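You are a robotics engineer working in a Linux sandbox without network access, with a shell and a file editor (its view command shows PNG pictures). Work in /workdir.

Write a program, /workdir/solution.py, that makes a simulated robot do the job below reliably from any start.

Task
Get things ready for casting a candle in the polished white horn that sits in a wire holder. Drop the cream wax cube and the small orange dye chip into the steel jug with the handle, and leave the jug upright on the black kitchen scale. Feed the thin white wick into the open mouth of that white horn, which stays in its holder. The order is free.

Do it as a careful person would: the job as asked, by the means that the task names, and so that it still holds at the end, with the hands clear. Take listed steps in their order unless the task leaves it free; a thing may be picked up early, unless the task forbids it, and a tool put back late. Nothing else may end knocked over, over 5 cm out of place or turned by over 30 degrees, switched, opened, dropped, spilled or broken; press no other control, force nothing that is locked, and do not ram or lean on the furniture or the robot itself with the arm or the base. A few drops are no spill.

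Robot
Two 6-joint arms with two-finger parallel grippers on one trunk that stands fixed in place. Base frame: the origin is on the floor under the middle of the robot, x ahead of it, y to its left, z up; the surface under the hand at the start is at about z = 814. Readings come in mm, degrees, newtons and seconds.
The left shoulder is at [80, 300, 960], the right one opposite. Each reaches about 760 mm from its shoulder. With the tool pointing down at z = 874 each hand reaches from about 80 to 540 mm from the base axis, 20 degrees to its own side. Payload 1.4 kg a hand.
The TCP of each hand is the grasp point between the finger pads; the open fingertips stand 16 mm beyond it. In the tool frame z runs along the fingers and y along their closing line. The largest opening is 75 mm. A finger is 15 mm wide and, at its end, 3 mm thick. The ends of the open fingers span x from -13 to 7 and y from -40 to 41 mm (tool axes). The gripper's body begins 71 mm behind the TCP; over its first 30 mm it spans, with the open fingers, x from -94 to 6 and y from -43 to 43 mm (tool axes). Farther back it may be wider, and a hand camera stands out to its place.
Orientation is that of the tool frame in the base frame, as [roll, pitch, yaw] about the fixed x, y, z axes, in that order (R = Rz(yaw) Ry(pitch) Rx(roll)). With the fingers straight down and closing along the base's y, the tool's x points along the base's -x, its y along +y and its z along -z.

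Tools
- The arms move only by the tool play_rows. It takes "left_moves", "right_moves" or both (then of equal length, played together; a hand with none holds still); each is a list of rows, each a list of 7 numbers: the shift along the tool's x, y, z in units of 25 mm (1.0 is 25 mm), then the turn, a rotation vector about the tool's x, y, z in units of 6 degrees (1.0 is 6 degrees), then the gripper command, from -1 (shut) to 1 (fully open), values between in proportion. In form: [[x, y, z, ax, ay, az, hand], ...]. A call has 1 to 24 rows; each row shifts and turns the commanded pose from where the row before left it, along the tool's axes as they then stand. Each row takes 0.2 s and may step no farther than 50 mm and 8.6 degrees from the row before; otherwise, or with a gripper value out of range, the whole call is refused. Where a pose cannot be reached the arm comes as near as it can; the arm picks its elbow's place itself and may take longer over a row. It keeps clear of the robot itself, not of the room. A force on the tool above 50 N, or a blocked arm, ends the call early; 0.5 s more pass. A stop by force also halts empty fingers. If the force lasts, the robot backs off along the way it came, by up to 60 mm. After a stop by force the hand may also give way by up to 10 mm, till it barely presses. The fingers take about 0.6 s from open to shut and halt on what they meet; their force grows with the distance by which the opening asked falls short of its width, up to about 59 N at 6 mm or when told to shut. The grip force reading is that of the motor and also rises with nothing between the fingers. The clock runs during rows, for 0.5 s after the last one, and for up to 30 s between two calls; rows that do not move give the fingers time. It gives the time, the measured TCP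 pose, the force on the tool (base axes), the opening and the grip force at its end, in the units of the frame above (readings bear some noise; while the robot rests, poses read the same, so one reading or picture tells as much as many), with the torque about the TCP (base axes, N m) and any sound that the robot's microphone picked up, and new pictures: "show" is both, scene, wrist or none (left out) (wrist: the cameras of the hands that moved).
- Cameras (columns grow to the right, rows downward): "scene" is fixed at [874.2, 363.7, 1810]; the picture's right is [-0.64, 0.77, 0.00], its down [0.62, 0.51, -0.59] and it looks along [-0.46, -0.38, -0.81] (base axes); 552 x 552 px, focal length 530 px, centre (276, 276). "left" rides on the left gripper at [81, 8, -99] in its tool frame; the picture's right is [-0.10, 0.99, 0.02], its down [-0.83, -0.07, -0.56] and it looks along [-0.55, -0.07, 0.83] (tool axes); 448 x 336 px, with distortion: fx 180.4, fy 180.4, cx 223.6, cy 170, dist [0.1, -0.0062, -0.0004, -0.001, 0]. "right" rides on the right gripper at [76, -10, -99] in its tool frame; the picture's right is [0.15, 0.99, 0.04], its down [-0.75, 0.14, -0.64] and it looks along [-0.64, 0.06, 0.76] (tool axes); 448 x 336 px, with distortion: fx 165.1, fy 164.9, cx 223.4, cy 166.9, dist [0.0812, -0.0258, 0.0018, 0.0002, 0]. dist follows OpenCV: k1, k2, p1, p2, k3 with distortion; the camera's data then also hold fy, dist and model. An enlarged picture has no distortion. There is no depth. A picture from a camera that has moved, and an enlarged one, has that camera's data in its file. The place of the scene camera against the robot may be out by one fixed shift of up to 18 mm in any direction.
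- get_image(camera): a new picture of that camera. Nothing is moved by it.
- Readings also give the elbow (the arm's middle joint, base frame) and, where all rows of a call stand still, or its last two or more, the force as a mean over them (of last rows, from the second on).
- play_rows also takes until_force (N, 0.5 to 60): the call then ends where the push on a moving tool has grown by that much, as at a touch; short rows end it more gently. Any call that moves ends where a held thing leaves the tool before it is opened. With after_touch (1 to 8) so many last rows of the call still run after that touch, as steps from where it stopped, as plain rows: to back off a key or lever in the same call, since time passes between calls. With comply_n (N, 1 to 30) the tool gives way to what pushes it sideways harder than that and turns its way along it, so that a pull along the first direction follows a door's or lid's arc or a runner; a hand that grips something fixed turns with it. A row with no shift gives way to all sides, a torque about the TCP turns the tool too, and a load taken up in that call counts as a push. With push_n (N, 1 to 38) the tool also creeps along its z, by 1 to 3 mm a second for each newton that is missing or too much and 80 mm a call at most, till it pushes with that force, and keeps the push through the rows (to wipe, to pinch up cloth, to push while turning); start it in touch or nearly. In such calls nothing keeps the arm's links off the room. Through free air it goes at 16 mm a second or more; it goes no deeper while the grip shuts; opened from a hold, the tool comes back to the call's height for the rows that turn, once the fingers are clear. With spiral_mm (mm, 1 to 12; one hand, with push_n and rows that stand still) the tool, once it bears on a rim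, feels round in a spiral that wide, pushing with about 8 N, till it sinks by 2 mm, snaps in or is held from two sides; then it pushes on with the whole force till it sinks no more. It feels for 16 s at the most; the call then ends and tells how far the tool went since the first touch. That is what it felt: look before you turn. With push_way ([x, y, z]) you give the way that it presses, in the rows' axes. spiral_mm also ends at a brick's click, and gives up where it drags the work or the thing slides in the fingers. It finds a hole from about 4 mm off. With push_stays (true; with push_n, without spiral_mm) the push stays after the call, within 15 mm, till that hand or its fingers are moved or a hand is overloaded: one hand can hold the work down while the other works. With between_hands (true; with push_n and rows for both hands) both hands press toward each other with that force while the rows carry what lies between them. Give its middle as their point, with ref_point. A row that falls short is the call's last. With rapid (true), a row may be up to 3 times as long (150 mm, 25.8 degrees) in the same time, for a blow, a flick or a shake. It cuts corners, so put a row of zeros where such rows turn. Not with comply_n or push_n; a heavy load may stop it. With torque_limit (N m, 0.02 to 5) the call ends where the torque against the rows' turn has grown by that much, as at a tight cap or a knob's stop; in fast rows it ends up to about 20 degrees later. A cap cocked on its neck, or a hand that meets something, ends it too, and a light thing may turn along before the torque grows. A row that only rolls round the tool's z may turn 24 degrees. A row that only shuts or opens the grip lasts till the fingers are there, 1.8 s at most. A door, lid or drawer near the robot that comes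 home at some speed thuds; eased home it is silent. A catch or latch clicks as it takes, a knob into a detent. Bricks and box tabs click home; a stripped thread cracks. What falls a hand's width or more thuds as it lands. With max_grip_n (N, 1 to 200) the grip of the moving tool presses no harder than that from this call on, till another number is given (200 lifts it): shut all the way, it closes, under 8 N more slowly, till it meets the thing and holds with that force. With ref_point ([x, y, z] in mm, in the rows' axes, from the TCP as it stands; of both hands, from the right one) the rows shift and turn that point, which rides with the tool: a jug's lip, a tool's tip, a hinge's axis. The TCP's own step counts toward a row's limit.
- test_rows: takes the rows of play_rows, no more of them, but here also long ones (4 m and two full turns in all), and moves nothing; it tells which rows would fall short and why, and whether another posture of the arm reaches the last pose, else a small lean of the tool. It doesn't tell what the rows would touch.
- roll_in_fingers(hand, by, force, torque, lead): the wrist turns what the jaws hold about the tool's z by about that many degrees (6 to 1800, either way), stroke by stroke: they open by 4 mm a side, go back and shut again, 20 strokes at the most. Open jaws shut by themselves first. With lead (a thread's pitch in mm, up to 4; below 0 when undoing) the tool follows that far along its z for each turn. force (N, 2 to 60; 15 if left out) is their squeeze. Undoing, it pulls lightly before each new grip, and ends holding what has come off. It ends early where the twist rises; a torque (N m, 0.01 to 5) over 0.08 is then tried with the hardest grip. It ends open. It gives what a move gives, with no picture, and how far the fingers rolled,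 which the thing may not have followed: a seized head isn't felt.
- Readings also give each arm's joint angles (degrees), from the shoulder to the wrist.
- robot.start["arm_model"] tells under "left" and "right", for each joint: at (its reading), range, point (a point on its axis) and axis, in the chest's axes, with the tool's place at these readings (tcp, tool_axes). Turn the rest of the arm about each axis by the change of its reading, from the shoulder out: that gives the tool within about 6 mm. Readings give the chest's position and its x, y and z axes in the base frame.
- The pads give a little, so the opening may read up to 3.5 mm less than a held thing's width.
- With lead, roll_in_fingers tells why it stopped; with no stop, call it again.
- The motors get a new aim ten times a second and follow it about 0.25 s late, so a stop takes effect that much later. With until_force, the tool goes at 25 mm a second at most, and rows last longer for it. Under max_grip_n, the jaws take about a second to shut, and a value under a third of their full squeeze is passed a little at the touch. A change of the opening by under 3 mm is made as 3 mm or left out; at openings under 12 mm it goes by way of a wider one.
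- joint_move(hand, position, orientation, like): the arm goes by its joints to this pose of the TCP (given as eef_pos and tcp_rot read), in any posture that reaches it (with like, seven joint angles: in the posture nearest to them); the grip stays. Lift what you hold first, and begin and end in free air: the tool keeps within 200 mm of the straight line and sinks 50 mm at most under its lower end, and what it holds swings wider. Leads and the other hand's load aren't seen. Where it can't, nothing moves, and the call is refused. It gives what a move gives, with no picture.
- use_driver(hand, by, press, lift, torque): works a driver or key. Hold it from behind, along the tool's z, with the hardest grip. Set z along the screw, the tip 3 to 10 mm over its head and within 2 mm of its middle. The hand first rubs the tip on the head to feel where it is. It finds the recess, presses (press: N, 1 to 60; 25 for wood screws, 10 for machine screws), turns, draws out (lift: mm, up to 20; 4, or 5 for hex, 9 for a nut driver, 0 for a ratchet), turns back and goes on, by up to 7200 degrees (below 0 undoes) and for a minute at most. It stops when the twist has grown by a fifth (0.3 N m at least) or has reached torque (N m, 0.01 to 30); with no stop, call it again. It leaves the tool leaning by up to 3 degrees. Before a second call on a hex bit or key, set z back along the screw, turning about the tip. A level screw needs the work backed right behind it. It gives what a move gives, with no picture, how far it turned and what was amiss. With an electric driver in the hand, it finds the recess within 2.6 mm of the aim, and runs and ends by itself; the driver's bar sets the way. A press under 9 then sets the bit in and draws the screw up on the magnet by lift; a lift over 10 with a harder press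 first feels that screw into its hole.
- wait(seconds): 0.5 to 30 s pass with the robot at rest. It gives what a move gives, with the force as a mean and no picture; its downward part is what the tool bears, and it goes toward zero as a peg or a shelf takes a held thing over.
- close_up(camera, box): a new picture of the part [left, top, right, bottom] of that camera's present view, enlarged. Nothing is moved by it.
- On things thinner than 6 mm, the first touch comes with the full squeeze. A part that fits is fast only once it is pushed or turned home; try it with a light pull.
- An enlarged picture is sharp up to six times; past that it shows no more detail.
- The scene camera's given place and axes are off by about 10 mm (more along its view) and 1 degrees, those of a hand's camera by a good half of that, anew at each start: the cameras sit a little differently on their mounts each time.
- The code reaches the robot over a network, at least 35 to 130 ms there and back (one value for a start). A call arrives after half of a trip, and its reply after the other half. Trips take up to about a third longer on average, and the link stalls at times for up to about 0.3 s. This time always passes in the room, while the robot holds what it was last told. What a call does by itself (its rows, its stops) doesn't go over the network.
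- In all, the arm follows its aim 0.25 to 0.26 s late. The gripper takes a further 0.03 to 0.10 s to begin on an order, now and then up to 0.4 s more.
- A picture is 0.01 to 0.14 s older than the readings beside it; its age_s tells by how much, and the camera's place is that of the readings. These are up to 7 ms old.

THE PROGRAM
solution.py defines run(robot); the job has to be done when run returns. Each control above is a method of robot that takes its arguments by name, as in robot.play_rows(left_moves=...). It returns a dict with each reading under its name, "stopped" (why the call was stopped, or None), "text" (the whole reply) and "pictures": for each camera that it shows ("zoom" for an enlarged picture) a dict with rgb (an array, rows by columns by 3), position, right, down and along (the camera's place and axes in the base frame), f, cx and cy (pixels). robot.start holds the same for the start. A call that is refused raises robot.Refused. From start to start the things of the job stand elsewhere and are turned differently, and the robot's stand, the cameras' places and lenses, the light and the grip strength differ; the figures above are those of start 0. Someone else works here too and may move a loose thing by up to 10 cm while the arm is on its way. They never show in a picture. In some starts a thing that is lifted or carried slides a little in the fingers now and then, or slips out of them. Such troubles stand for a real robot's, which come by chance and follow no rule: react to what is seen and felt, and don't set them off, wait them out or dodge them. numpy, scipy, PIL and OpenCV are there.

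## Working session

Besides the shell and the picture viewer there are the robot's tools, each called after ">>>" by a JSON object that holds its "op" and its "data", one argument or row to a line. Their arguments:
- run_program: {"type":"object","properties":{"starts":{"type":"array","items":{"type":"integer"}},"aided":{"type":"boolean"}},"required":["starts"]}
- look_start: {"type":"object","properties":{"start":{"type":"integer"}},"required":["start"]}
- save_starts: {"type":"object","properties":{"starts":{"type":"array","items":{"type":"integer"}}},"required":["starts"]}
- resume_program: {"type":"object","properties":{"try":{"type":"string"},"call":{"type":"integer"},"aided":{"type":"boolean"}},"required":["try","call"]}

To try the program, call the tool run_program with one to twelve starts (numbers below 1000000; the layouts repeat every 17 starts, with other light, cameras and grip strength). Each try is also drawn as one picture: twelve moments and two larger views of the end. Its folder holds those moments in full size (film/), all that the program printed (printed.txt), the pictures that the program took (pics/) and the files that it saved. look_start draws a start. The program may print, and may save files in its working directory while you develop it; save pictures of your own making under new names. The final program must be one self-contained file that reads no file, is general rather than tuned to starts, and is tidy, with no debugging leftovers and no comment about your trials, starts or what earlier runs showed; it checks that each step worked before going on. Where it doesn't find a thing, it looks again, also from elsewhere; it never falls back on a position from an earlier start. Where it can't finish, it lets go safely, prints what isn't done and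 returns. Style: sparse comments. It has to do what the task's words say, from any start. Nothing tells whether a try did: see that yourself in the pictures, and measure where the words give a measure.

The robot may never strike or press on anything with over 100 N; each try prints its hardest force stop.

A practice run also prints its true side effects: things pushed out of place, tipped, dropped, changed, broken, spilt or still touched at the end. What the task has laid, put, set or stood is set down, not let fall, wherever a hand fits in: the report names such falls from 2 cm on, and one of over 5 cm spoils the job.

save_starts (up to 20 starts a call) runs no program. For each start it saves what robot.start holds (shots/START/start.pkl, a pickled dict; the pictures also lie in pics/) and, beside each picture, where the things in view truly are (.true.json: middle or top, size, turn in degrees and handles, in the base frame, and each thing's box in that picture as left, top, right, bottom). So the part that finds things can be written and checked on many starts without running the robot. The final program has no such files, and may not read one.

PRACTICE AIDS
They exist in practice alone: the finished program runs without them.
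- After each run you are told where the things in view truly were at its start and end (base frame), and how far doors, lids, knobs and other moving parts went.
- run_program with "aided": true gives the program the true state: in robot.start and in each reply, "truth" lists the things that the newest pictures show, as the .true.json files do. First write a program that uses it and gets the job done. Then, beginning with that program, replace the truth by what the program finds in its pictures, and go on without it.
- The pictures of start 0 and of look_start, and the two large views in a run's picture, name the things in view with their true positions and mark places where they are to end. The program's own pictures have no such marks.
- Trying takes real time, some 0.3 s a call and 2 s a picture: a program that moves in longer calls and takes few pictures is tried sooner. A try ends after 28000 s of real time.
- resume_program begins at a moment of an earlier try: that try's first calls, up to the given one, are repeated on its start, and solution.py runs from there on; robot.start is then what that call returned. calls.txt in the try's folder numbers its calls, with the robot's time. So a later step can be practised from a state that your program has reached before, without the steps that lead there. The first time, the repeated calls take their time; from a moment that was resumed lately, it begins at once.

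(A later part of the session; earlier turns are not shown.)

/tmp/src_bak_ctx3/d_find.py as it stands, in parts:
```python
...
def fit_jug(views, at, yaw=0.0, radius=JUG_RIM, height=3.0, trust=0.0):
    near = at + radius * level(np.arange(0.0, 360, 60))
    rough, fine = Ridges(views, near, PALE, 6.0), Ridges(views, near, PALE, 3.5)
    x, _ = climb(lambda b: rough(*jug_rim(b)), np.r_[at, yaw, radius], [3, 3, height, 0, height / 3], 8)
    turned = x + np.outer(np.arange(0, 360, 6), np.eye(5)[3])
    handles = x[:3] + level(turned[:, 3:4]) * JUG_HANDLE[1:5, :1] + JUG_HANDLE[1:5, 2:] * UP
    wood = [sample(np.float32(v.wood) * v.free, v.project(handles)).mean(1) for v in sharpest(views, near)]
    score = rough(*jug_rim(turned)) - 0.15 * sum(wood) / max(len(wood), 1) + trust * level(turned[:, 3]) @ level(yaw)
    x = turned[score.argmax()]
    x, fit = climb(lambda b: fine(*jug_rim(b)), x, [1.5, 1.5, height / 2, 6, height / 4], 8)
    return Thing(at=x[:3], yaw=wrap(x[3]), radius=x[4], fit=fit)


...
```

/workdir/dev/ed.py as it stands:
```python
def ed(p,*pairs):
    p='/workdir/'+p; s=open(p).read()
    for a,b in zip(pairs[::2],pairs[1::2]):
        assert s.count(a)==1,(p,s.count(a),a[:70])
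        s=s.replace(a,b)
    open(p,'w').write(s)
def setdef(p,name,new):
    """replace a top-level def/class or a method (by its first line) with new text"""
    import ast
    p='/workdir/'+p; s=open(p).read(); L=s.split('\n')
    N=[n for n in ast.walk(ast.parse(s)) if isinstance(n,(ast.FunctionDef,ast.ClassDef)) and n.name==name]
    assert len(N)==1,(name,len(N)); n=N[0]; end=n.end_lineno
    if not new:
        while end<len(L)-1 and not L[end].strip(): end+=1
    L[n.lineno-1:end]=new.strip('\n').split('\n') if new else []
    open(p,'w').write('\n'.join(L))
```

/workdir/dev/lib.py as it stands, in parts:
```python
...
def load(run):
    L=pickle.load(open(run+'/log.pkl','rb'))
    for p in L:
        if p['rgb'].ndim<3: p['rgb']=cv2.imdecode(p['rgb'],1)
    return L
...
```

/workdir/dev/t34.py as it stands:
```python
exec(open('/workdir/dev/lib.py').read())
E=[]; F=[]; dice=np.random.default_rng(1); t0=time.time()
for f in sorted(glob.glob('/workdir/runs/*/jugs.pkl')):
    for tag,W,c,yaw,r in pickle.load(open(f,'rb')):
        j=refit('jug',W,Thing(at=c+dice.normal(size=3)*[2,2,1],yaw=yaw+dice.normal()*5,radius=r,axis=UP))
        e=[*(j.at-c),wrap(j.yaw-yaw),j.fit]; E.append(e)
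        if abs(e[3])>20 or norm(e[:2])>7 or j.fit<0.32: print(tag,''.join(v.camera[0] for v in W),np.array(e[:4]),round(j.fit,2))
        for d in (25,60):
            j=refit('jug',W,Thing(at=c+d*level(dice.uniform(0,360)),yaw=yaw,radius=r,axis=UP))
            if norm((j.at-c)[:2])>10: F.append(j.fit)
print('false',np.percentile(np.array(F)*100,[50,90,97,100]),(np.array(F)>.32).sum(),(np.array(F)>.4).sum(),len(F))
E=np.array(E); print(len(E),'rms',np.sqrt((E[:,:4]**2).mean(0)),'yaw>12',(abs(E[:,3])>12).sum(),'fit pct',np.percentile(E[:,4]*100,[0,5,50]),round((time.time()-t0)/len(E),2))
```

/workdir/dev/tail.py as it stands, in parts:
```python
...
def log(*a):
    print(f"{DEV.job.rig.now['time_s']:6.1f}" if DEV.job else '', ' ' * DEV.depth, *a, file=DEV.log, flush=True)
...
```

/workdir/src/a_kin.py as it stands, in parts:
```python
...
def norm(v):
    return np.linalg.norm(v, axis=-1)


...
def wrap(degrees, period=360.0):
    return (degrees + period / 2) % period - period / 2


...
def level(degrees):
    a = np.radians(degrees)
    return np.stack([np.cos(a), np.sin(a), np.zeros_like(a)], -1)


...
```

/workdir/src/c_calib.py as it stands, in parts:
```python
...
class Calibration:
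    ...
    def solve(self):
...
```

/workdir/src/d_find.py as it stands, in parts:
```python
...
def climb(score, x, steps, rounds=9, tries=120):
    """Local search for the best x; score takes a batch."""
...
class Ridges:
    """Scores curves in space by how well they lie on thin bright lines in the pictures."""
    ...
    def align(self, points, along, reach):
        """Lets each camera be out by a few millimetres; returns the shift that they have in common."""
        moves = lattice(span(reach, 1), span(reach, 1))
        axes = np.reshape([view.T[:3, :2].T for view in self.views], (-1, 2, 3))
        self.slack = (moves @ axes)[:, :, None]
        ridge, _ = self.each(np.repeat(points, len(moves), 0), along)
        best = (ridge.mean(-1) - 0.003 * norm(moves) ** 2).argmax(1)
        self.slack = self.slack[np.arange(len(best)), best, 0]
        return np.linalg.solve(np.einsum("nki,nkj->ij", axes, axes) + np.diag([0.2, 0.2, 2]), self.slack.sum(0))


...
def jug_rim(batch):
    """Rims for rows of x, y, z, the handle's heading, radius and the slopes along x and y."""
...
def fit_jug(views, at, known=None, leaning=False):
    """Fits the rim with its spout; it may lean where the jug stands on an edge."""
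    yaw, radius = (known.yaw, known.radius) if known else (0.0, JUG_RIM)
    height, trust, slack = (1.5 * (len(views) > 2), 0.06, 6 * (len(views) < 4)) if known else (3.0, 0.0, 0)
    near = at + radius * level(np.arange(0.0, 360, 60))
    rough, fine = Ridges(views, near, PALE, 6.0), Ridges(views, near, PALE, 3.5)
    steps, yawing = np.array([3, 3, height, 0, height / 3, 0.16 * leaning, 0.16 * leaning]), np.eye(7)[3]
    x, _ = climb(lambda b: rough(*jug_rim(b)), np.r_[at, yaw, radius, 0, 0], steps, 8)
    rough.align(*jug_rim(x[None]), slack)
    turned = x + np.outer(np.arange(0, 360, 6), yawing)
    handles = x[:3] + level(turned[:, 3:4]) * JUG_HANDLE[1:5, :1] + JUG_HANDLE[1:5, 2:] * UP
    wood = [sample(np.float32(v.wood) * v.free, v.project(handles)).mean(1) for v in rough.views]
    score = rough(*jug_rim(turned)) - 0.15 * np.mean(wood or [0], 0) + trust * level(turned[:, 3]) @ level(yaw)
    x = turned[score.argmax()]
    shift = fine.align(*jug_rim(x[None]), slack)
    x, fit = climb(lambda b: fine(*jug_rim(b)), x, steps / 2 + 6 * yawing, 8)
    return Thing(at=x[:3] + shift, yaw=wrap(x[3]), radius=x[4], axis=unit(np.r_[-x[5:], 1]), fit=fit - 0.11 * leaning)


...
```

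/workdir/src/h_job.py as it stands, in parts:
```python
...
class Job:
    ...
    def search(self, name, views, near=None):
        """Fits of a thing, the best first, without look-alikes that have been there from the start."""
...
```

View /workdir/dev/v.png

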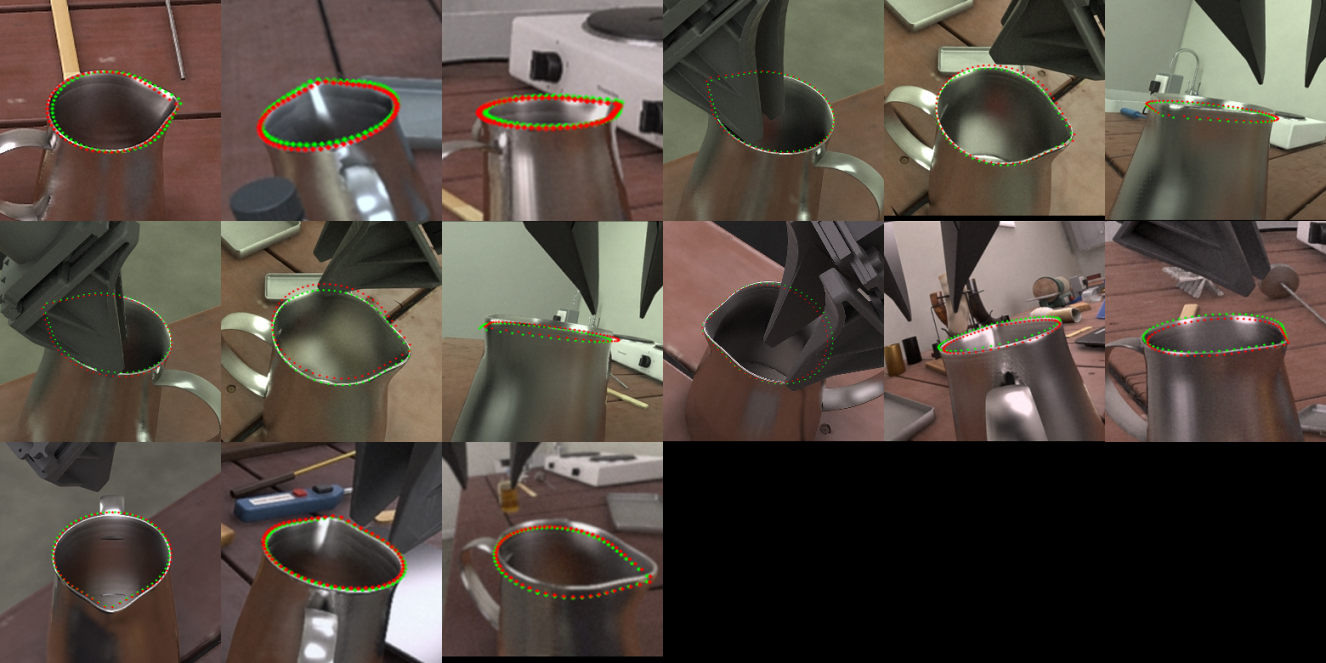

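```bash
cd /workdir && python - <<'E'
import sys; sys.path.insert(0,'/workdir/dev')
from ed import *
ed('src/d_find.py',
'''        self.slack = self.slack[np.arange(len(best)), best, 0]
        return np.linalg.solve(np.einsum("nki,nkj->ij", axes, axes) + np.diag([0.2, 0.2, 2]), self.slack.sum(0))
''','''        shifts = self.slack[np.arange(len(best)), best, 0]
        common = np.linalg.solve(np.einsum("nki,nkj->ij", axes, axes) + np.diag([0.2, 0.2, 2]), shifts.sum(0))
        self.slack = shifts - common
        return common
''',
'''    x, _ = climb(lambda b: rough(*jug_rim(b)), np.r_[at, yaw, radius, 0, 0], steps, 8)
    rough.align(*jug_rim(x[None]), slack)
''','''    x = np.r_[at, yaw, radius, 0, 0]
    x[:3] += rough.align(*jug_rim(x[None]), 1.6 * slack)
    x, _ = climb(lambda b: rough(*jug_rim(b)), x, steps, 8)
''','''    shift = fine.align(''','''    x[:3] += fine.align(''','at=x[:3] + shift, yaw','at=x[:3], yaw')
E
python dev/t34.py; sed -i 's/0.003 \* norm(moves) \*\* 2).argmax/0.1 * (norm(moves) \/ max(reach, 1)) ** 2).argmax/' src/d_find.py; python dev/t34.py
```

```text
011_start20:71 slr [ -0.8   0.4  -1.2 -22.7] 0.52
014_start51:86 slr [-1.  -0.3  2.9 61.3] 0.35
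014_start51:206 slr [-1.9  1.4  4.  57.3] 0.29
018_start20:40 slr [ 4.8  8.5 -3.7  3.3] 0.38
false [ 9.5 25.5 30.6 38.9] 7 0 311
177 rms [1.7 2.  1.3 7.1] yaw>12 3 fit pct [28.8 51.9 66.5] 0.24
011_start20:71 slr [ -0.8   0.4  -1.2 -22.7] 0.52
014_start51:86 slr [-1.  -0.3  2.9 61.3] 0.35
014_start51:206 slr [-1.9  2.8  4.4 63. ] 0.31
018_start20:40 slr [ 4.7  8.9 -3.  -6.1] 0.34
false [10.  27.4 33.3 42.5] 14 1 296
177 rms [1.8 2.  1.3 7.3] yaw>12 3 fit pct [31.3 51.9 66.7] 0.23
```

```bash
cd /workdir && sed -i 's/0.1 \* (norm(moves) \/ max(reach, 1)) \*\* 2).argmax/0.003 * norm(moves) ** 2).argmax/' src/d_find.py && python - <<'E'
import sys; sys.path.insert(0,'/workdir/dev')
from ed import *
ed('src/d_find.py',
'''    height, trust, slack = (1.5 * (len(views) > 2), 0.06, 6 * (len(views) < 4)) if known else (3.0, 0.0, 0)
''','''    height, slack = (1.5 * (len(views) > 2), 6 * (len(views) < 4)) if known else (3.0, 0)
''',
'''    score = rough(*jug_rim(turned)) - 0.15 * np.mean(wood or [0], 0) + trust * level(turned[:, 3]) @ level(yaw)
''','''    score = rough(*jug_rim(turned)) - 0.15 * np.mean(wood or [0], 0)
    if known and norm(x[:3] - at) < 9:
        score -= 0.12 * np.minimum(abs(wrap(turned[:, 3] - yaw)) / 45, 1)
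''')
E
python dev/t34.py; sed -i 's/default_rng(1)/default_rng(2)/' dev/t34.py; python dev/t34.py
```

```text
014_start51:206 slr [-3.3  2.   3.9  1.1] 0.31
018_start20:40 slr [ 5.3  5.9 -3.7 -0.2] 0.32
false [ 9.5 24.9 29.7 37. ] 6 0 312
177 rms [1.8 1.9 1.3 2.7] yaw>12 0 fit pct [30.6 51.9 66.5] 0.22
false [10.2 26.1 32.1 39.2] 10 0 316
177 rms [1.7 1.9 1.3 2.9] yaw>12 0 fit pct [43.1 52.4 66.6] 0.22
```

```bash
cd /workdir
cat > /tmp/mv.py <<'E'
import pickle,glob,numpy as np,re,os
n=0
for f in sorted(glob.glob('/workdir/runs/0*/log.pkl')):
    run=os.path.dirname(f)
    if os.path.basename(run)<'007': continue
    L=pickle.load(open(f,'rb')); txt=open(run+'/log.txt').read()
    if not L or not L[-1].get('truth'): continue
    n+=1; first={}; grabbed={}
    for part in txt.split('== ')[1:]:
        m=re.search(r'jaws 0 -> .* call (\d+)',part)
        if m: grabbed.setdefault({'wic':'tabbed wick','wax':'wax cube','dye':'dye chip','jug':'big wax jug'}.get(part[:3],'big wax jug'),int(m[1]))
    for i,p in enumerate(L):
        for k,t in p['truth'].items():
            f0=first.setdefault(k,t)
            if f0 and p['call']<grabbed.get(k,1e9) and np.linalg.norm(np.subtract(t['centre'],f0['centre']))>8:
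                print(run[-11:],k,np.subtract(t['centre'],f0['centre']),t.get('yaw',0)-f0.get('yaw',0),'pic',i,p['tag']); first[k]=None
print(n)
E
python /tmp/mv.py
```

```text
Traceback (most recent call last):
  File "/tmp/mv.py", line 15, in <module>
    if f0 and p['call']<grabbed.get(k,1e9) and np.linalg.norm(np.subtract(t['centre'],f0['centre']))>8:
                                                                          ~^^^^^^^^^^
KeyError: 'centre'
```

```bash
cd /workdir && sed -i "s/if f0 and p/if f0 and 'centre' in t and 'wick bar' not in k and p/" /tmp/mv.py && python /tmp/mv.py | head -40
```

```text
/007_start1 polished horn [ 175. -227.    1.] -78.0 pic 37 wick
/007_start9 polished horn [  28. -271.    1.] -106.0 pic 31 wick
/008_start2 big wax jug [ 74. -64.   0.] 0.0 pic 37 wax cube
014_start51 big wax jug [27. 70.  0.] 0.0 pic 31 dye chip
014_start51 cow horn [342.  79.  -1.] -4.0 pic 286 jug
014_start55 big wax jug [-29.  80.   0.] 1.0 pic 31 wax cube
014_start63 big wax jug [ 39. -45.   0.] 1.0 pic 31 wax cube
014_start67 cow horn [343.  22.  -1.] -4.0 pic 260 survey
018_start51 big wax jug [  3. -55.   0.] 0.0 pic 34 jug
020_start20 big wax jug [-48. -54.   0.] -4.0 pic 31 survey
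020_start35 dye chip [28. -9.  0.] 5.0 pic 137 survey
64
```

```bash
cd /workdir && ls && wc -l src/*.py && cat dev/mk.sh
```

```text
dev
pics
runs
shots
solution.py
src
start0
  141 src/a_kin.py
  175 src/b_view.py
  303 src/c_calib.py
  414 src/d_find.py
  126 src/e_room.py
  170 src/f_rig.py
  244 src/g_plan.py
  370 src/h_job.py
 1943 total
#!/bin/bash
cd /workdir; cat src/*.py > solution.py; for f in "$@"; do cat dev/$f.py >> solution.py; done; python -c "import solution" && wc -l solution.py; rm -rf __pycache__
```

```bash
cd /workdir && cat src/h_job.py
```

```text
# ---------------------------------------------------------------- the job

LOOKOUTS = ((10, 32, 300, -30), (-20, 20, 280, -5), (-55, 26, 340, -10))
OUTWARD, PARKED = (-25, 28, 300, 30), (10, 24, 300, -30)
NEAR_PARTS = ([0, 0, 240, 180], [208, 0, 448, 180])
WATCHING = ((42, -30), (24, -5), (42, -5), (24, -50), (42, -50), (24, 20))
STEPS = {"wick": "the wick is not in the horn", "wax cube": "the wax cube is not in the jug",
         "dye chip": "the dye chip is not in the jug", "jug": "the jug is not on the scale"}
HELD_WIDTH = {"wick": (0.4, 3.0), "wax cube": (15, 42), "dye chip": (6, 21), "jug": (0.4, 16)}
SMALL, MOST_TRIES = ("wick", *BITS), 8


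def middle_of(thing):
    return (thing.at + getattr(thing, "tip", thing.at)) / 2


class Job:
    def __init__(self, robot):
        self.rig, self.room = Rig(robot), Room()
        self.plan, self.things = Planner(self.rig, self.room), self.room.things
        self.troubles = (Trouble, robot.Refused)
        self.done, self.tries, self.doubts = set(), Counter(), Counter()
        self.held, self.sweeps = None, 0
        self.first_views, self.first_places = [], {}

    # -- looking

    def sweep(self):
        """Pictures of the whole workplace from several stances of each hand, other ones each time."""
        rig, views = self.rig, []
        change = np.array([-6, 3, 25, 12]) * (0, 1, -1)[self.sweeps % 3]
        self.sweeps += 1
        for stand in [*zip(LOOKOUTS, LOOKOUTS[::-1]), (OUTWARD, OUTWARD), (PARKED, PARKED)]:
            rig.follow({hand: [perch(hand, *(place + change))] for hand, place in zip(HANDS, stand)})
            views += [rig.picture(hand, box) for hand in HANDS for box in (None, *NEAR_PARTS * (stand[0] in LOOKOUTS))]
            views.append(rig.zoom("scene", np.array([520.0, -40.0, rig.cal.table + 45]), 400))
        return views + [rig.picture("scene")]

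    def first_look(self):
        rig = self.rig
        lifts = {h: [solve_arm(h, frame(tool_axes(0, tilt), rig.tool(h)[:3, 3] + z * UP)) for tilt, z in ((4, 45), (16, 125))]
                 for h in HANDS}
        rig.follow({h: [q for q in lifts[h] if q is not None] + [perch(h, *PARKED)] for h in HANDS})
        views = self.sweep()
        rig.cal.solve()
        self.room.top = TableTop(views, rig.cal.table)
        self.take_stock(views)
        self.first_views, self.first_places = views, {name: thing.at for name, thing in self.things.items()}

    def look_again(self):
        views = self.sweep()
        for view in views:
            if view.camera in HANDS and not view.enlarged:
                self.rig.cal.register(view)
        self.take_stock(views)

    def search(self, name, views, near=None):
        """Fits of a thing, the best first, without look-alikes that have been there from the start."""
        found = candidates(name, views, self.room.top, self.things.get("scale") if self.first_views else None, near)
        found = sorted(found, key=lambda thing: -thing.fit)[:4]
        if name in self.first_places and name in SMALL:
            found = [thing for thing in found if norm(thing.at - self.first_places[name]) < 25
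                     or refit(name, self.first_views, thing).fit < 0.6 * thing.fit]
        return found

    def take_stock(self, views):
        for name in set(self.things) - {"scale"}:
            del self.things[name]
        for name in ("jug", "horn", "scale", *SMALL):
            if name in self.done:
                continue
            for view in views:
                self.room.hide_tall_things(view, name, None)
            found = self.search(name, views)[:2]
            if found and found[0].fit < 1.25 * LEAST_FIT[name]:
                found = [refit(name, views + self.glance(name, middle_of(thing)), thing) for thing in found
                         if thing.fit > 0.5 * LEAST_FIT[name]]
            self.things[name] = best_of(found, LEAST_FIT[name])
            if not self.things[name]:
                del self.things[name]
        self.room.chart(views)

    def glance(self, name, point, radius=130):
        """Enlarged pictures of a place from the cameras that have it in sight."""
        views, around = [], point + lattice(*[span(0.3 * radius, 0.3 * radius)] * 3)
        for camera in ("scene", *HANDS):
            if self.room.hide_tall_things(self.rig.viewfinder(camera), name, point).sees(around).mean() > 0.2:
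                views.append(self.room.hide_tall_things(self.rig.zoom(camera, point, radius), name, point))
        return views

    def refind(self, name, views):
        """Brings a thing's place up to date; tells whether it was still where it had been."""
        old, least = self.things[name], LEAST_FIT[name]
        here = refit(name, views, old)
        here.fit *= 1.3 ** self.doubts[name]
        new = here if here.fit > 1.25 * least else best_of([here, *self.search(name, views, old.at)], least)
        if not new or (name in SMALL and norm(new.at - old.at) > 15):
            self.doubts[name] += 1
            raise Trouble(f"the {name} is no longer where it was")
        self.things[name] = new
        return norm((new.at - old.at)[:2]) < 8

    def confirm(self, name, vessel):
        """A thing that was let go inside a vessel is in it, unless it shows up beside it."""
        foot = np.r_[self.things[vessel].at[:2], self.room.top.z]
        views = self.glance(name, foot, 180)
        if best_of(self.search(name, views, foot), LEAST_FIT[name]):
            self.back_off()
            self.look_again()
        if name not in self.things:
            self.done.add(name)

    # -- getting about

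    def travel(self, hand, q, opening=None, load=None, late=False):
        """Goes to q through free air; the fingers take their opening first or, if late, near the end."""
        rig = self.rig
        if opening is not None and not late:
            rig.set_opening(hand, opening)
        if abs(q - rig.arms[hand].goal).max() > 0.05:
            way = self.plan.route(hand, q, opening or rig.opening(hand), load)
            rig.follow({hand: way}, 32.0 if load is None else 22.0)
        if late and abs(rig.opening(hand) - opening) > 4:
            rig.jaws(hand, opening)

    def park(self, hand, watch=None):
        """Takes a hand out of the way, so that its camera and the fixed one see the place to watch."""
        def sight(q):
            around = watch + lattice(*[span(50, 25)] * 3)
            return sum(self.rig.viewfinder(camera, **{hand: q}).sees(around).mean() for camera in (hand, "scene"))

        stands = [perch(hand, *PARKED)]
        if watch is not None:
            stands += [perch(hand, PARKED[0], tilt, PARKED[2], yaw) for tilt, yaw in WATCHING]
            stands.sort(key=lambda q: 0.002 * abs(q - self.rig.arms[hand].goal).max() - sight(q))
        self.travel(hand, stands[0], WIDEST, late=True)

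    def choose(self, name):
        if name not in self.things or {"wick": "horn", "jug": "scale"}.get(name, "jug") not in self.things:
            return None
        if name in BITS:
            return self.plan.bit_grip(name)
        return self.plan.wick_grip() if name == "wick" else self.plan.jug_move()

    def hover_over(self, name):
        """Brings a hand over a thing and looks till it is sure where that is; returns the grip."""
        steady = False
        for _ in range(6):
            grip = self.choose(name)
            if not grip:
                raise Trouble(f"no hand gets at the {name}")
            self.park(OTHER[grip.hand], middle_of(self.things[name]))
            self.travel(grip.hand, grip.path[-1], grip.opening)
            if steady:
                return grip
            steady = self.refind(name, self.glance(name, middle_of(self.things[name])))
        raise Trouble(f"the {name} does not stay in one place")

    def close_on(self, name, force):
        """Brings the fingers round a thing, with a last look from close by, and shuts them."""
        rig = self.rig
        for last_chance in (False, False, True):
            grip = self.hover_over(name)
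            thing = self.things[name]
            rig.line(grip.hand, grip.poses[1])
            rig.settle(grip.hand, tries=1)
            seen = refit(name, self.glance(name, middle_of(thing), 75), thing)
            if last_chance or (seen.fit > 0.9 * LEAST_FIT[name] and norm((seen.at - thing.at)[:2]) < 8):
                break
            rig.line(grip.hand, grip.poses[-1])
        rig.line(grip.hand, grip.poses[0], 9.0)
        if norm(rig.settle(grip.hand)) > 7:
            raise Trouble(f"the fingers met something by the {name}")
        grip.name, grip.thing, self.held = name, self.things.pop(name), grip
        rig.arms[grip.hand].trail.clear()
        grip.shut = rig.jaws(grip.hand, 0, max_grip_n=force)
        grip.tool = rig.tool(grip.hand)
        self.check_hold()
        return grip

    def check_hold(self):
        least, most = HELD_WIDTH[self.held.name]
        if not least < self.rig.opening(self.held.hand) < most:
            raise Trouble(f"the {self.held.name} is not held")

    def let_go(self, opening):
        self.check_hold()
        self.rig.jaws(self.held.hand, opening)
        self.held = None

    # -- the steps

    def drop_in(self, name):
        rig, grip = self.rig, self.close_on(name, 20)
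        hand, point = grip.hand, apply(inverse(grip.tool), grip.thing.at) * [1, 0, 1]
        rig.line(hand, grip.poses[-1])
        self.park(OTHER[hand], self.things["jug"].at)
        load, steady = np.array([[*point, 0.75 * grip.width]]), False
        for _ in range(6):
            self.check_hold()
            drop = self.plan.drop(hand, self.things["jug"], point, grip.width + 10)
            if not drop:
                raise Trouble("the jug is out of reach")
            self.travel(hand, drop.path[1 if steady else -1], load=load)
            if steady:
                break
            steady = self.refind("jug", self.glance("jug", self.things["jug"].at))
        else:
            raise Trouble("the jug does not stay in one place")
        rig.line(hand, drop.poses[0], 9.0)
        if norm(rig.settle(hand, point, 3.0, 1)[:2]) > 12:
            raise Trouble(f"the {name} met something at the jug")
        self.let_go(rig.opening(hand) + 11)
        rig.line(hand, drop.poses[-1])
        self.confirm(name, "jug")

    def feed_wick(self, name):
        rig, grip = self.rig, self.close_on(name, 25)
        hand, steady = grip.hand, False
        end, tip = apply(inverse(grip.tool), [grip.thing.at, grip.thing.tip]) * [1, 0, 1]
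        hang = Thing(grip=tip + 17 * unit(end - tip), end=end)
        rig.line(hand, grip.poses[2])
        self.park(OTHER[hand], self.things["horn"].at + 40 * UP)
        for _ in range(6):
            self.check_hold()
            feed = self.plan.feed(hand, hang.grip, hang.end)
            if not feed:
                raise Trouble("the wick cannot be led into the horn")
            self.travel(hand, feed.path[-1], load=wick_balls(hang.end, hang.grip))
            if steady:
                break
            views = self.glance("horn", self.things["horn"].at + 40 * UP, 100)
            hang = fit_held_wick(views, rig.tool(hand), hang.grip, hang.end)
            steady = self.refind("horn", views)
        else:
            raise Trouble("the horn does not stay in one place")
        for T in feed.poses[2::-1]:
            rig.line(hand, T, 8.0)
            if norm(rig.settle(hand, hang.end, 3.0, 1)) > 10:
                raise Trouble("the wick met something at the horn")
        self.let_go(16)
        rig.line(hand, feed.poses[1])
        self.confirm(name, "horn")

    def stand_jug(self, name):
        rig = self.rig
        for hand in HANDS:
            self.park(hand, self.things["scale"].at)
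        self.scale_stays()
        grip = self.close_on(name, 200)
        hand, jug = grip.hand, grip.thing
        hold = inverse(grip.tool) @ jug_frame(jug)
        height = self.first_places.setdefault(name, jug.at)[2] - self.room.top.z
        for _ in range(3):
            spot = self.things["scale"].pan if grip.relay is None else grip.relay
            self.carry_jug(hold, spot + height * UP)
            jug.at, jug.yaw = spot + height * UP, heading((rig.goal(hand) @ hold)[:, 0])
            if grip.relay is not None or self.scale_stays(strict=False):
                break
        foot = apply(hold, -height * UP)
        down = shifted(rig.goal(hand), spot - apply(rig.goal(hand), foot))
        rig.line(hand, shifted(down, 12 * UP), 8.0)
        rig.settle(hand, foot, 3.0, 2)
        rig.line(hand, down, 4.0)
        rig.line(hand, shifted(down, -4 * UP), 1.0, 0.0)
        self.let_go(grip.opening)
        rig.line(hand, shifted(down, 45 * UP), 9.0)
        self.things["jug"] = jug
        self.park(hand, jug.at)
        views = self.glance("jug", jug.at - 60 * UP, 190)
        self.refind("jug", views)
        self.refind("scale", [self.room.hide_tall_things(view, "scale", None) for view in views])

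    def scale_stays(self, strict=True):
        """Looks whether the scale is where it was; unless strict, a poor sight of it there will do."""
        old = self.things["scale"]
        views = self.glance("scale", old.at, 240)
        if strict:
            return self.refind("scale", views)
        new = best_of(self.search("scale", views, old.at), max(LEAST_FIT["scale"], refit("scale", views, old).fit))
        if new and norm(new.at - old.at) > 10:
            self.things["scale"] = new
        return self.things["scale"] is old

    def carry_jug(self, hold, rim):
        rig, hand = self.rig, self.held.hand
        way = self.plan.carry(hand, hold, rim)
        if not way:
            raise Trouble("there is no free way for the jug")
        rig.follow({hand: [rig.arms[hand].goal]}, weight=max(rig.arms[hand].weight, 0.6))
        rig.follow({hand: way.path[:1]}, 8.0, 1.0)
        for first in range(1, len(way.path), 7):
            rig.settle(hand, within=4.0, tries=2)
            self.check_hold()
            if abs(rig.opening(hand) - self.held.shut) > 0.85 and self.tries["jug"] < MOST_TRIES - 2:
                raise Trouble("the jug has slid in the fingers")
            rig.follow({hand: way.path[first:first + 7]}, 16.0)
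        rig.settle(hand, within=4.0, tries=2)
        self.check_hold()

    def undone(self):
        jug, scale = self.things.get("jug"), self.things.get("scale")
        weighed = jug and scale and norm((jug.at - scale.pan)[:2]) < 20
        return [name for name in STEPS if name not in self.done and not (name == "jug" and weighed)]

    # -- order and recovery

    def next_step(self):
        def costs(names):
            grips = {name: self.choose(name) for name in names}
            return {name: grip.cost + 8 * self.tries[name] for name, grip in grips.items() if grip}

        todo = [name for name in self.undone() if self.tries[name] < MOST_TRIES]
        now = costs(name for name in todo if name != "jug")
        if "jug" in todo and min(now.values(), default=99) > 10 and self.choose("jug"):
            jug = self.things["jug"]
            self.things["jug"] = Thing(**{**vars(jug), "at": self.things["scale"].pan + JUG_HEIGHT * UP})
            later = costs(now)
            self.things["jug"] = jug
            now = {name: cost for name, cost in now.items() if cost < later.get(name, 99) + 5} or {"jug": 0}
        return min(now, key=lambda name: max(now[name], 6), default=None)

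    def back_off(self):
        """Puts back what is held, by the way that it came, and brings both hands clear."""
        rig, grip, self.held = self.rig, self.held, None
        if grip:
            arm = rig.arms[grip.hand]
            try:
                if arm.trail and rig.opening(grip.hand) > 0.4:
                    rig.follow({grip.hand: [arm.goal]}, weight=float(grip.name == "jug"))
                    rig.follow({grip.hand: arm.trail[::-1]}, 14.0)
                rig.follow({grip.hand: [arm.goal]}, weight=0.0)
            finally:
                rig.jaws(grip.hand, grip.opening)
        for hand in HANDS:
            above = shifted(rig.goal(hand), 50 * UP)
            if rig.cal.joints(hand, above) is not None:
                rig.line(hand, above)
            self.park(hand)

    def work(self):
        self.first_look()
        upset, vain_looks = False, 0
        for _ in range(len(STEPS) * MOST_TRIES):
            try:
                if upset:
                    self.back_off()
                    self.look_again()
                name = self.next_step()
                upset, vain_looks = not name, 0 if name else vain_looks + 1
                if not self.undone() or vain_looks > 2:
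                    return
                if name:
                    self.tries[name] += 1
                    {"wick": self.feed_wick, "jug": self.stand_jug}.get(name, self.drop_in)(name)
            except self.troubles as trouble:
                print(f"Looking again: {trouble}")
                upset = True


def run(robot):
    job = Job(robot)
    try:
        job.work()
        job.back_off()
    except job.troubles as trouble:
        print(f"Stopped: {trouble}")
    print("Not done: " + "; ".join(STEPS[name] for name in job.undone()) if job.undone() else "Done.")
```

```bash
cd /workdir && cat src/a_kin.py src/b_view.py
```

```text
from collections import Counter
from functools import reduce
from types import SimpleNamespace as Thing
from weakref import WeakKeyDictionary

import cv2
import numpy as np
from scipy import ndimage
from scipy.spatial.transform import Rotation

HANDS = ("left", "right")
SIDE = {"left": 1.0, "right": -1.0}
OTHER = {"left": "right", "right": "left"}
UP = np.array([0.0, 0.0, 1.0])
WORK_LOW, WORK_HIGH = (220.0, -680.0), (920.0, 680.0)


class Trouble(Exception):
    """A step did not work."""


# ---------------------------------------------------------------- geometry

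def turn(axis, degrees):
    c, s = np.cos(np.radians(degrees)), np.sin(np.radians(degrees))
    i, j = (axis + 1) % 3, (axis + 2) % 3
    R = np.eye(3)
    R[i, i], R[i, j], R[j, i], R[j, j] = c, -s, s, c
    return R


def frame(R, p):
    T = np.eye(4)
    T[:3, :3], T[:3, 3] = R, p
    return T


def inverse(T):
    return frame(T[:3, :3].T, -T[:3, :3].T @ T[:3, 3])


def apply(T, points):
    return np.asarray(points, float) @ T[:3, :3].T + T[:3, 3]


def from_twist(v):
    """Frame from a shift (mm) and a rotation vector (degrees)."""
    return frame(cv2.Rodrigues(np.radians(np.asarray(v[3:], float)))[0], v[:3])


def to_twist(T):
    return np.r_[T[:3, 3], Rotation.from_matrix(T[:3, :3]).as_rotvec(degrees=True)]


def shifted(T, by):
    return frame(T[:3, :3], T[:3, 3] + by)


def norm(v):
    return np.linalg.norm(v, axis=-1)


def unit(v):
    return v / np.maximum(norm(v), 1e-9)[..., None]


def wrap(degrees, period=360.0):
    return (degrees + period / 2) % period - period / 2


def heading(v):
    return float(np.degrees(np.arctan2(v[1], v[0])))


def level(degrees):
    a = np.radians(degrees)
    return np.stack([np.cos(a), np.sin(a), np.zeros_like(a)], -1)


def box_distance(points, centre, yaw, size):
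    beyond = abs((points - centre) @ turn(2, yaw)) - size / 2
    return norm(np.maximum(beyond, 0)) + np.minimum(beyond.max(-1), 0)


def rod_distance(points, corners):
    start, way = corners[:-1], np.diff(corners, axis=0)
    d = points[..., None, :] - start
    return norm(d - np.clip((d * way).sum(-1) / (way * way).sum(-1), 0, 1)[..., None] * way).min(-1)


def tool_axes(yaw, tilt, lean=0.0):
    """Fingers down, swung up by tilt toward the heading yaw; lean tips the closing line."""
    return turn(2, yaw) @ turn(0, lean) @ turn(1, 180.0 - tilt)


# ---------------------------------------------------------------- the arms

UPPER_ARM, FOREARM, FOREARM_BEND, WRIST = 264.0, 252.3, 13.76, 74.0
WRIST_TO_TCP = np.array([44.0, 0.0, 166.3])
JOINT_LOW = np.array([-140.0, -85.0, 16.0, -86.0, -85.0, -116.0])
JOINT_HIGH = np.array([140.0, 115.0, 172.0, 86.0, 85.0, 116.0])


def arm_root(hand):
    return np.array([60.0, 300.0 * SIDE[hand], 960.0])


def arm_chain(hand, q):
    """Shoulder, elbow and both wrist points, and the tool's frame."""
    R = turn(2, q[0])
    shoulder = arm_root(hand) + 20.0 * R[:, 0]
    elbow = shoulder + UPPER_ARM * (R @ turn(1, q[1]))[:, 2]
    wrist = elbow + FOREARM * (R @ turn(1, q[1] + q[2] - FOREARM_BEND))[:, 2]
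    R = R @ turn(1, q[1] + q[2] + q[3])
    knuckle = wrist + WRIST * R[:, 2]
    R = R @ turn(0, q[4]) @ turn(2, q[5])
    return np.array([shoulder, elbow, wrist, knuckle]), frame(R, knuckle + R @ WRIST_TO_TCP)


def forward(hand, q):
    return arm_chain(hand, q)[1]


def solve_arm(hand, T, margin=0.0):
    """Joint angles that give the tool's frame T, or None."""
    knuckle = T[:3, 3] - T[:3, :3] @ WRIST_TO_TCP - arm_root(hand)
    swing = heading(knuckle)
    M = turn(2, -swing) @ T[:3, :3]
    pitch = np.degrees(np.arctan2(M[0, 2], M[2, 2])) % 360.0
    side = np.degrees(np.arcsin(np.clip(-M[1, 2], -1, 1)))
    roll = np.degrees(np.arctan2(M[1, 0], M[1, 1]))
    out = np.hypot(*knuckle[:2]) - 20.0 - WRIST * np.sin(np.radians(pitch))
    up = knuckle[2] - WRIST * np.cos(np.radians(pitch))
    c = (out ** 2 + up ** 2 - UPPER_ARM ** 2 - FOREARM ** 2) / (2 * UPPER_ARM * FOREARM)
    if abs(c) > 1:
        return None
    bend = np.arccos(c)
    lift = np.degrees(np.arctan2(out, up) - np.arctan2(FOREARM * np.sin(bend), UPPER_ARM + FOREARM * c))
    elbow = np.degrees(bend) + FOREARM_BEND
    q = np.array([swing, lift, elbow, pitch - lift - elbow, side, roll])
    return q if np.all(q >= JOINT_LOW + margin) and np.all(q <= JOINT_HIGH - margin) else None


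def pose_of(reply, hand):
    R = Rotation.from_euler("xyz", reply[hand + "_tcp_rot"], degrees=True).as_matrix()
    return frame(R, reply[hand + "_eef_pos"])


def joints_of(reply, hand):
    a, s = reply[hand + "_joint angles"], SIDE[hand]
    q = solve_arm(hand, pose_of(reply, hand), -20.0)
    return np.array([-s * a[0], a[1], a[3], a[4], -s * (a[5] - 90.0), -s * a[6]]) if q is None else q


# Sections of one finger in the tool's axes: z, thickness, lowest x.
FINGER = np.array([[12.5, 1.6, -7.0], [4.5, 3.3, -13.0], [-3.5, 4.7, -19.5], [-11.5, 6.0, -24.0],
                   [-21.5, 9.7, -31.0], [-45.5, 19.9, -48.0], [-55.5, 23.1, -62.0], [-71.0, 23.5, -82.0]])
FINGER_FACE, FINGER_TIP, WIDEST = 7.5, 16.0, 75.0


def gripper_hulls(opening):
    hulls = []
    for s in (1, -1):
        rings = [[(x, s * (opening / 2 + y), z) for x in (FINGER_FACE, back) for y in (0, thick)]
                 for z, thick, back in FINGER]
        hulls += [np.array(a + b) for a, b in zip(rings, rings[1:])]
    wide = max(opening / 2 + 26, 42)
    hulls.append(np.array([(x, y, z) for x in (FINGER_FACE, -94) for y in (-wide, wide) for z in (-64, -125)]))
    return hulls


# ---------------------------------------------------------------- pictures

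class View:
    """A picture freed of distortion; T is the camera's frame in the room."""

    def __init__(self, picture, camera, reply, enlarged=False):
        self.rgb = np.ascontiguousarray(picture["rgb"], np.uint8)
        self.size = np.array(self.rgb.shape[1::-1])
        self.f = float(picture["f"])
        self.c = np.array([picture["cx"], picture["cy"]], float) - 0.5
        self.K = np.array([[self.f, 0, self.c[0]], [0, self.f, self.c[1]], [0, 0, 1]])
        self.inside = np.ones(self.rgb.shape[:2], np.uint8)
        if picture.get("dist") is not None and np.any(picture["dist"]):
            raw = self.K.copy()
            raw[1, 1] = picture.get("fy") or self.f
            where = cv2.initUndistortRectifyMap(raw, np.array(picture["dist"], float), None, self.K,
                                                self.rgb.shape[1::-1], cv2.CV_32FC1)
            self.rgb = cv2.remap(self.rgb, *where, cv2.INTER_CUBIC, borderMode=cv2.BORDER_REPLICATE)
            self.inside = cv2.remap(self.inside, *where, cv2.INTER_NEAREST)
        axes = np.array([picture["right"], picture["down"], picture["along"]], float).T
        self.T = self.given = frame(Rotation.from_matrix(axes).as_matrix(), picture["position"])
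        self.camera, self.enlarged = camera, enlarged
        self.joints = {h: joints_of(reply, h) for h in HANDS}
        self.opening = {h: reply[h + "_opening"] for h in HANDS}
        self.free = self.inside.copy()

    @property
    def eye(self):
        return self.T[:3, 3]

    @property
    def tone(self):
        return np.log(cv2.cvtColor(self.rgb, cv2.COLOR_RGB2GRAY).astype(np.float32) + 25.0)

    def against_wood(self, mix=None):
        """Log colour relative to the table's, or a mix of its three channels."""
        colour = np.log((self.rgb + np.float32(12)) / (self.wood_colour + 12).astype(np.float32))
        return colour if mix is None else colour @ np.float32(mix)

    def lens(self, local):
        return local[..., :2] / np.maximum(local[..., 2:], 1.0) * self.f + self.c

    def project(self, points):
        return self.lens((np.asarray(points, float) - self.eye) @ self.T[:3, :3])

    def rays(self, uv):
        uv = (np.asarray(uv, float) - self.c) / self.f
        return unit(np.concatenate([uv, np.ones_like(uv[..., :1])], -1)) @ self.T[:3, :3].T

    def on_plane(self, uv, z):
        d = self.rays(uv)
        return self.eye + d * ((z - self.eye[2]) / np.minimum(d[..., 2], -1e-3))[..., None]

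    def pixel_mm(self, points):
        return np.maximum((np.asarray(points) - self.eye) @ self.T[:3, 2], 1.0) / self.f

    def sees(self, points):
        return sample(self.free, self.project(points), cv2.INTER_NEAREST) > 0

    def hide(self, local, margin):
        local = local[local[:, 2] > 10]
        if len(local) > 2:
            hull = cv2.convexHull(np.clip(self.lens(local), -9000, 9000).round().astype(np.int32))
            cv2.fillConvexPoly(self.free, hull, 0)
            cv2.polylines(self.free, [hull], True, 0, int(2 * margin * self.f) + 1)


def sample(image, uv, how=cv2.INTER_LINEAR):
    flat = np.clip(uv, -30000, 30000).reshape(-1, 2).astype(np.float32)
    n = len(flat)
    grid = np.concatenate([flat, np.zeros((256 - n % 256, 2), np.float32)]).reshape(-1, 256, 2)
    out = cv2.remap(image, grid, None, how)
    return out.reshape((-1,) + image.shape[2:])[:n].reshape(uv.shape[:-1] + image.shape[2:])


def blur(image, sigma):
    return cv2.GaussianBlur(image, (0, 0), sigma)


def disc(radius):
    n = 2 * max(int(round(radius)), 1) + 1
    return cv2.getStructuringElement(cv2.MORPH_ELLIPSE, (n, n))


class Grid:
    """A level raster: rows run along x, columns along y."""

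    def __init__(self, low, high, step):
        self.low, self.step = np.array(low[:2], float), step
        self.xy = np.stack(np.meshgrid(np.arange(low[0], high[0], step), np.arange(low[1], high[1], step),
                                       indexing="ij"), -1).astype(float)
        self.shape = self.xy.shape[:2]

    def points(self, z):
        return np.dstack([self.xy, np.full(self.shape, z)])

    def place(self, col_row, z):
        xy = self.low + self.step * np.asarray(col_row, float)[..., ::-1]
        return np.concatenate([xy, np.full(xy.shape[:-1] + (1,), z)], -1)

    def cell(self, points):
        return ((np.asarray(points)[..., :2] - self.low) / self.step)[..., ::-1]

    def lay(self, view, image, z, slope=0.25):
        """The image as it would lie on the plane at z, and where that is seen."""
        plane = np.array([[0, self.step, 0], [self.step, 0, 0], np.r_[self.low, z] - view.eye]).T
        warp = (view.K @ view.T[:3, :3].T @ plane, self.shape[::-1])
        seen = cv2.warpPerspective(view.free, *warp, flags=cv2.WARP_INVERSE_MAP | cv2.INTER_NEAREST) > 0
        x, y, drop = self.xy[:, :1, 0] - view.eye[0], self.xy[:1, :, 1] - view.eye[1], view.eye[2] - z
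        seen &= x * view.T[0, 2] > drop * view.T[2, 2] - y * view.T[1, 2]
        seen &= x * x < (max(drop, 0) / slope) ** 2 - y * y
        return cv2.warpPerspective(image, *warp, flags=cv2.WARP_INVERSE_MAP | cv2.INTER_LINEAR,
                                   borderMode=cv2.BORDER_REPLICATE), seen


def slopes(image, sigma, floor):
    """Gradient with its size evened out, so that faint and strong edges count alike."""
    smooth = blur(image, sigma)
    g = np.dstack([cv2.Sobel(smooth, -1, 1, 0), cv2.Sobel(smooth, -1, 0, 1)]) / 8
    return g / np.sqrt(blur((g * g).sum(2), 3 * sigma) + floor ** 2)[..., None]


def lattice(*axes):
    return np.stack(np.meshgrid(*axes, indexing="ij"), -1).reshape(-1, len(axes))


def span(half, step):
    n = int(round(half / step))
    return np.arange(-n, n + 1) * float(step)


def across(v):
    return unit(np.stack([-v[..., 1], v[..., 0]], -1))


def like_wood(rgb, wood):
    """Where a picture has the table's colour, in light, sheen or soft shade."""
    c = blur(rgb.astype(np.float32), 0.8)
    grey, tint = c.mean(2), wood - wood.mean()
    c -= grey[..., None]
    share = c @ (tint / (tint @ tint)).astype(np.float32)
    off = np.sqrt(np.maximum((c * c).sum(2) / (tint @ tint) - share ** 2, 0))
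    light = grey / wood.mean()
    return ((share > 0.42 * np.clip(light, 0.6, 1.15)) & (share < 1.7) & (off < 0.1 + 0.3 * share)
            & (light > 0.5) & (light < 1.75))
```

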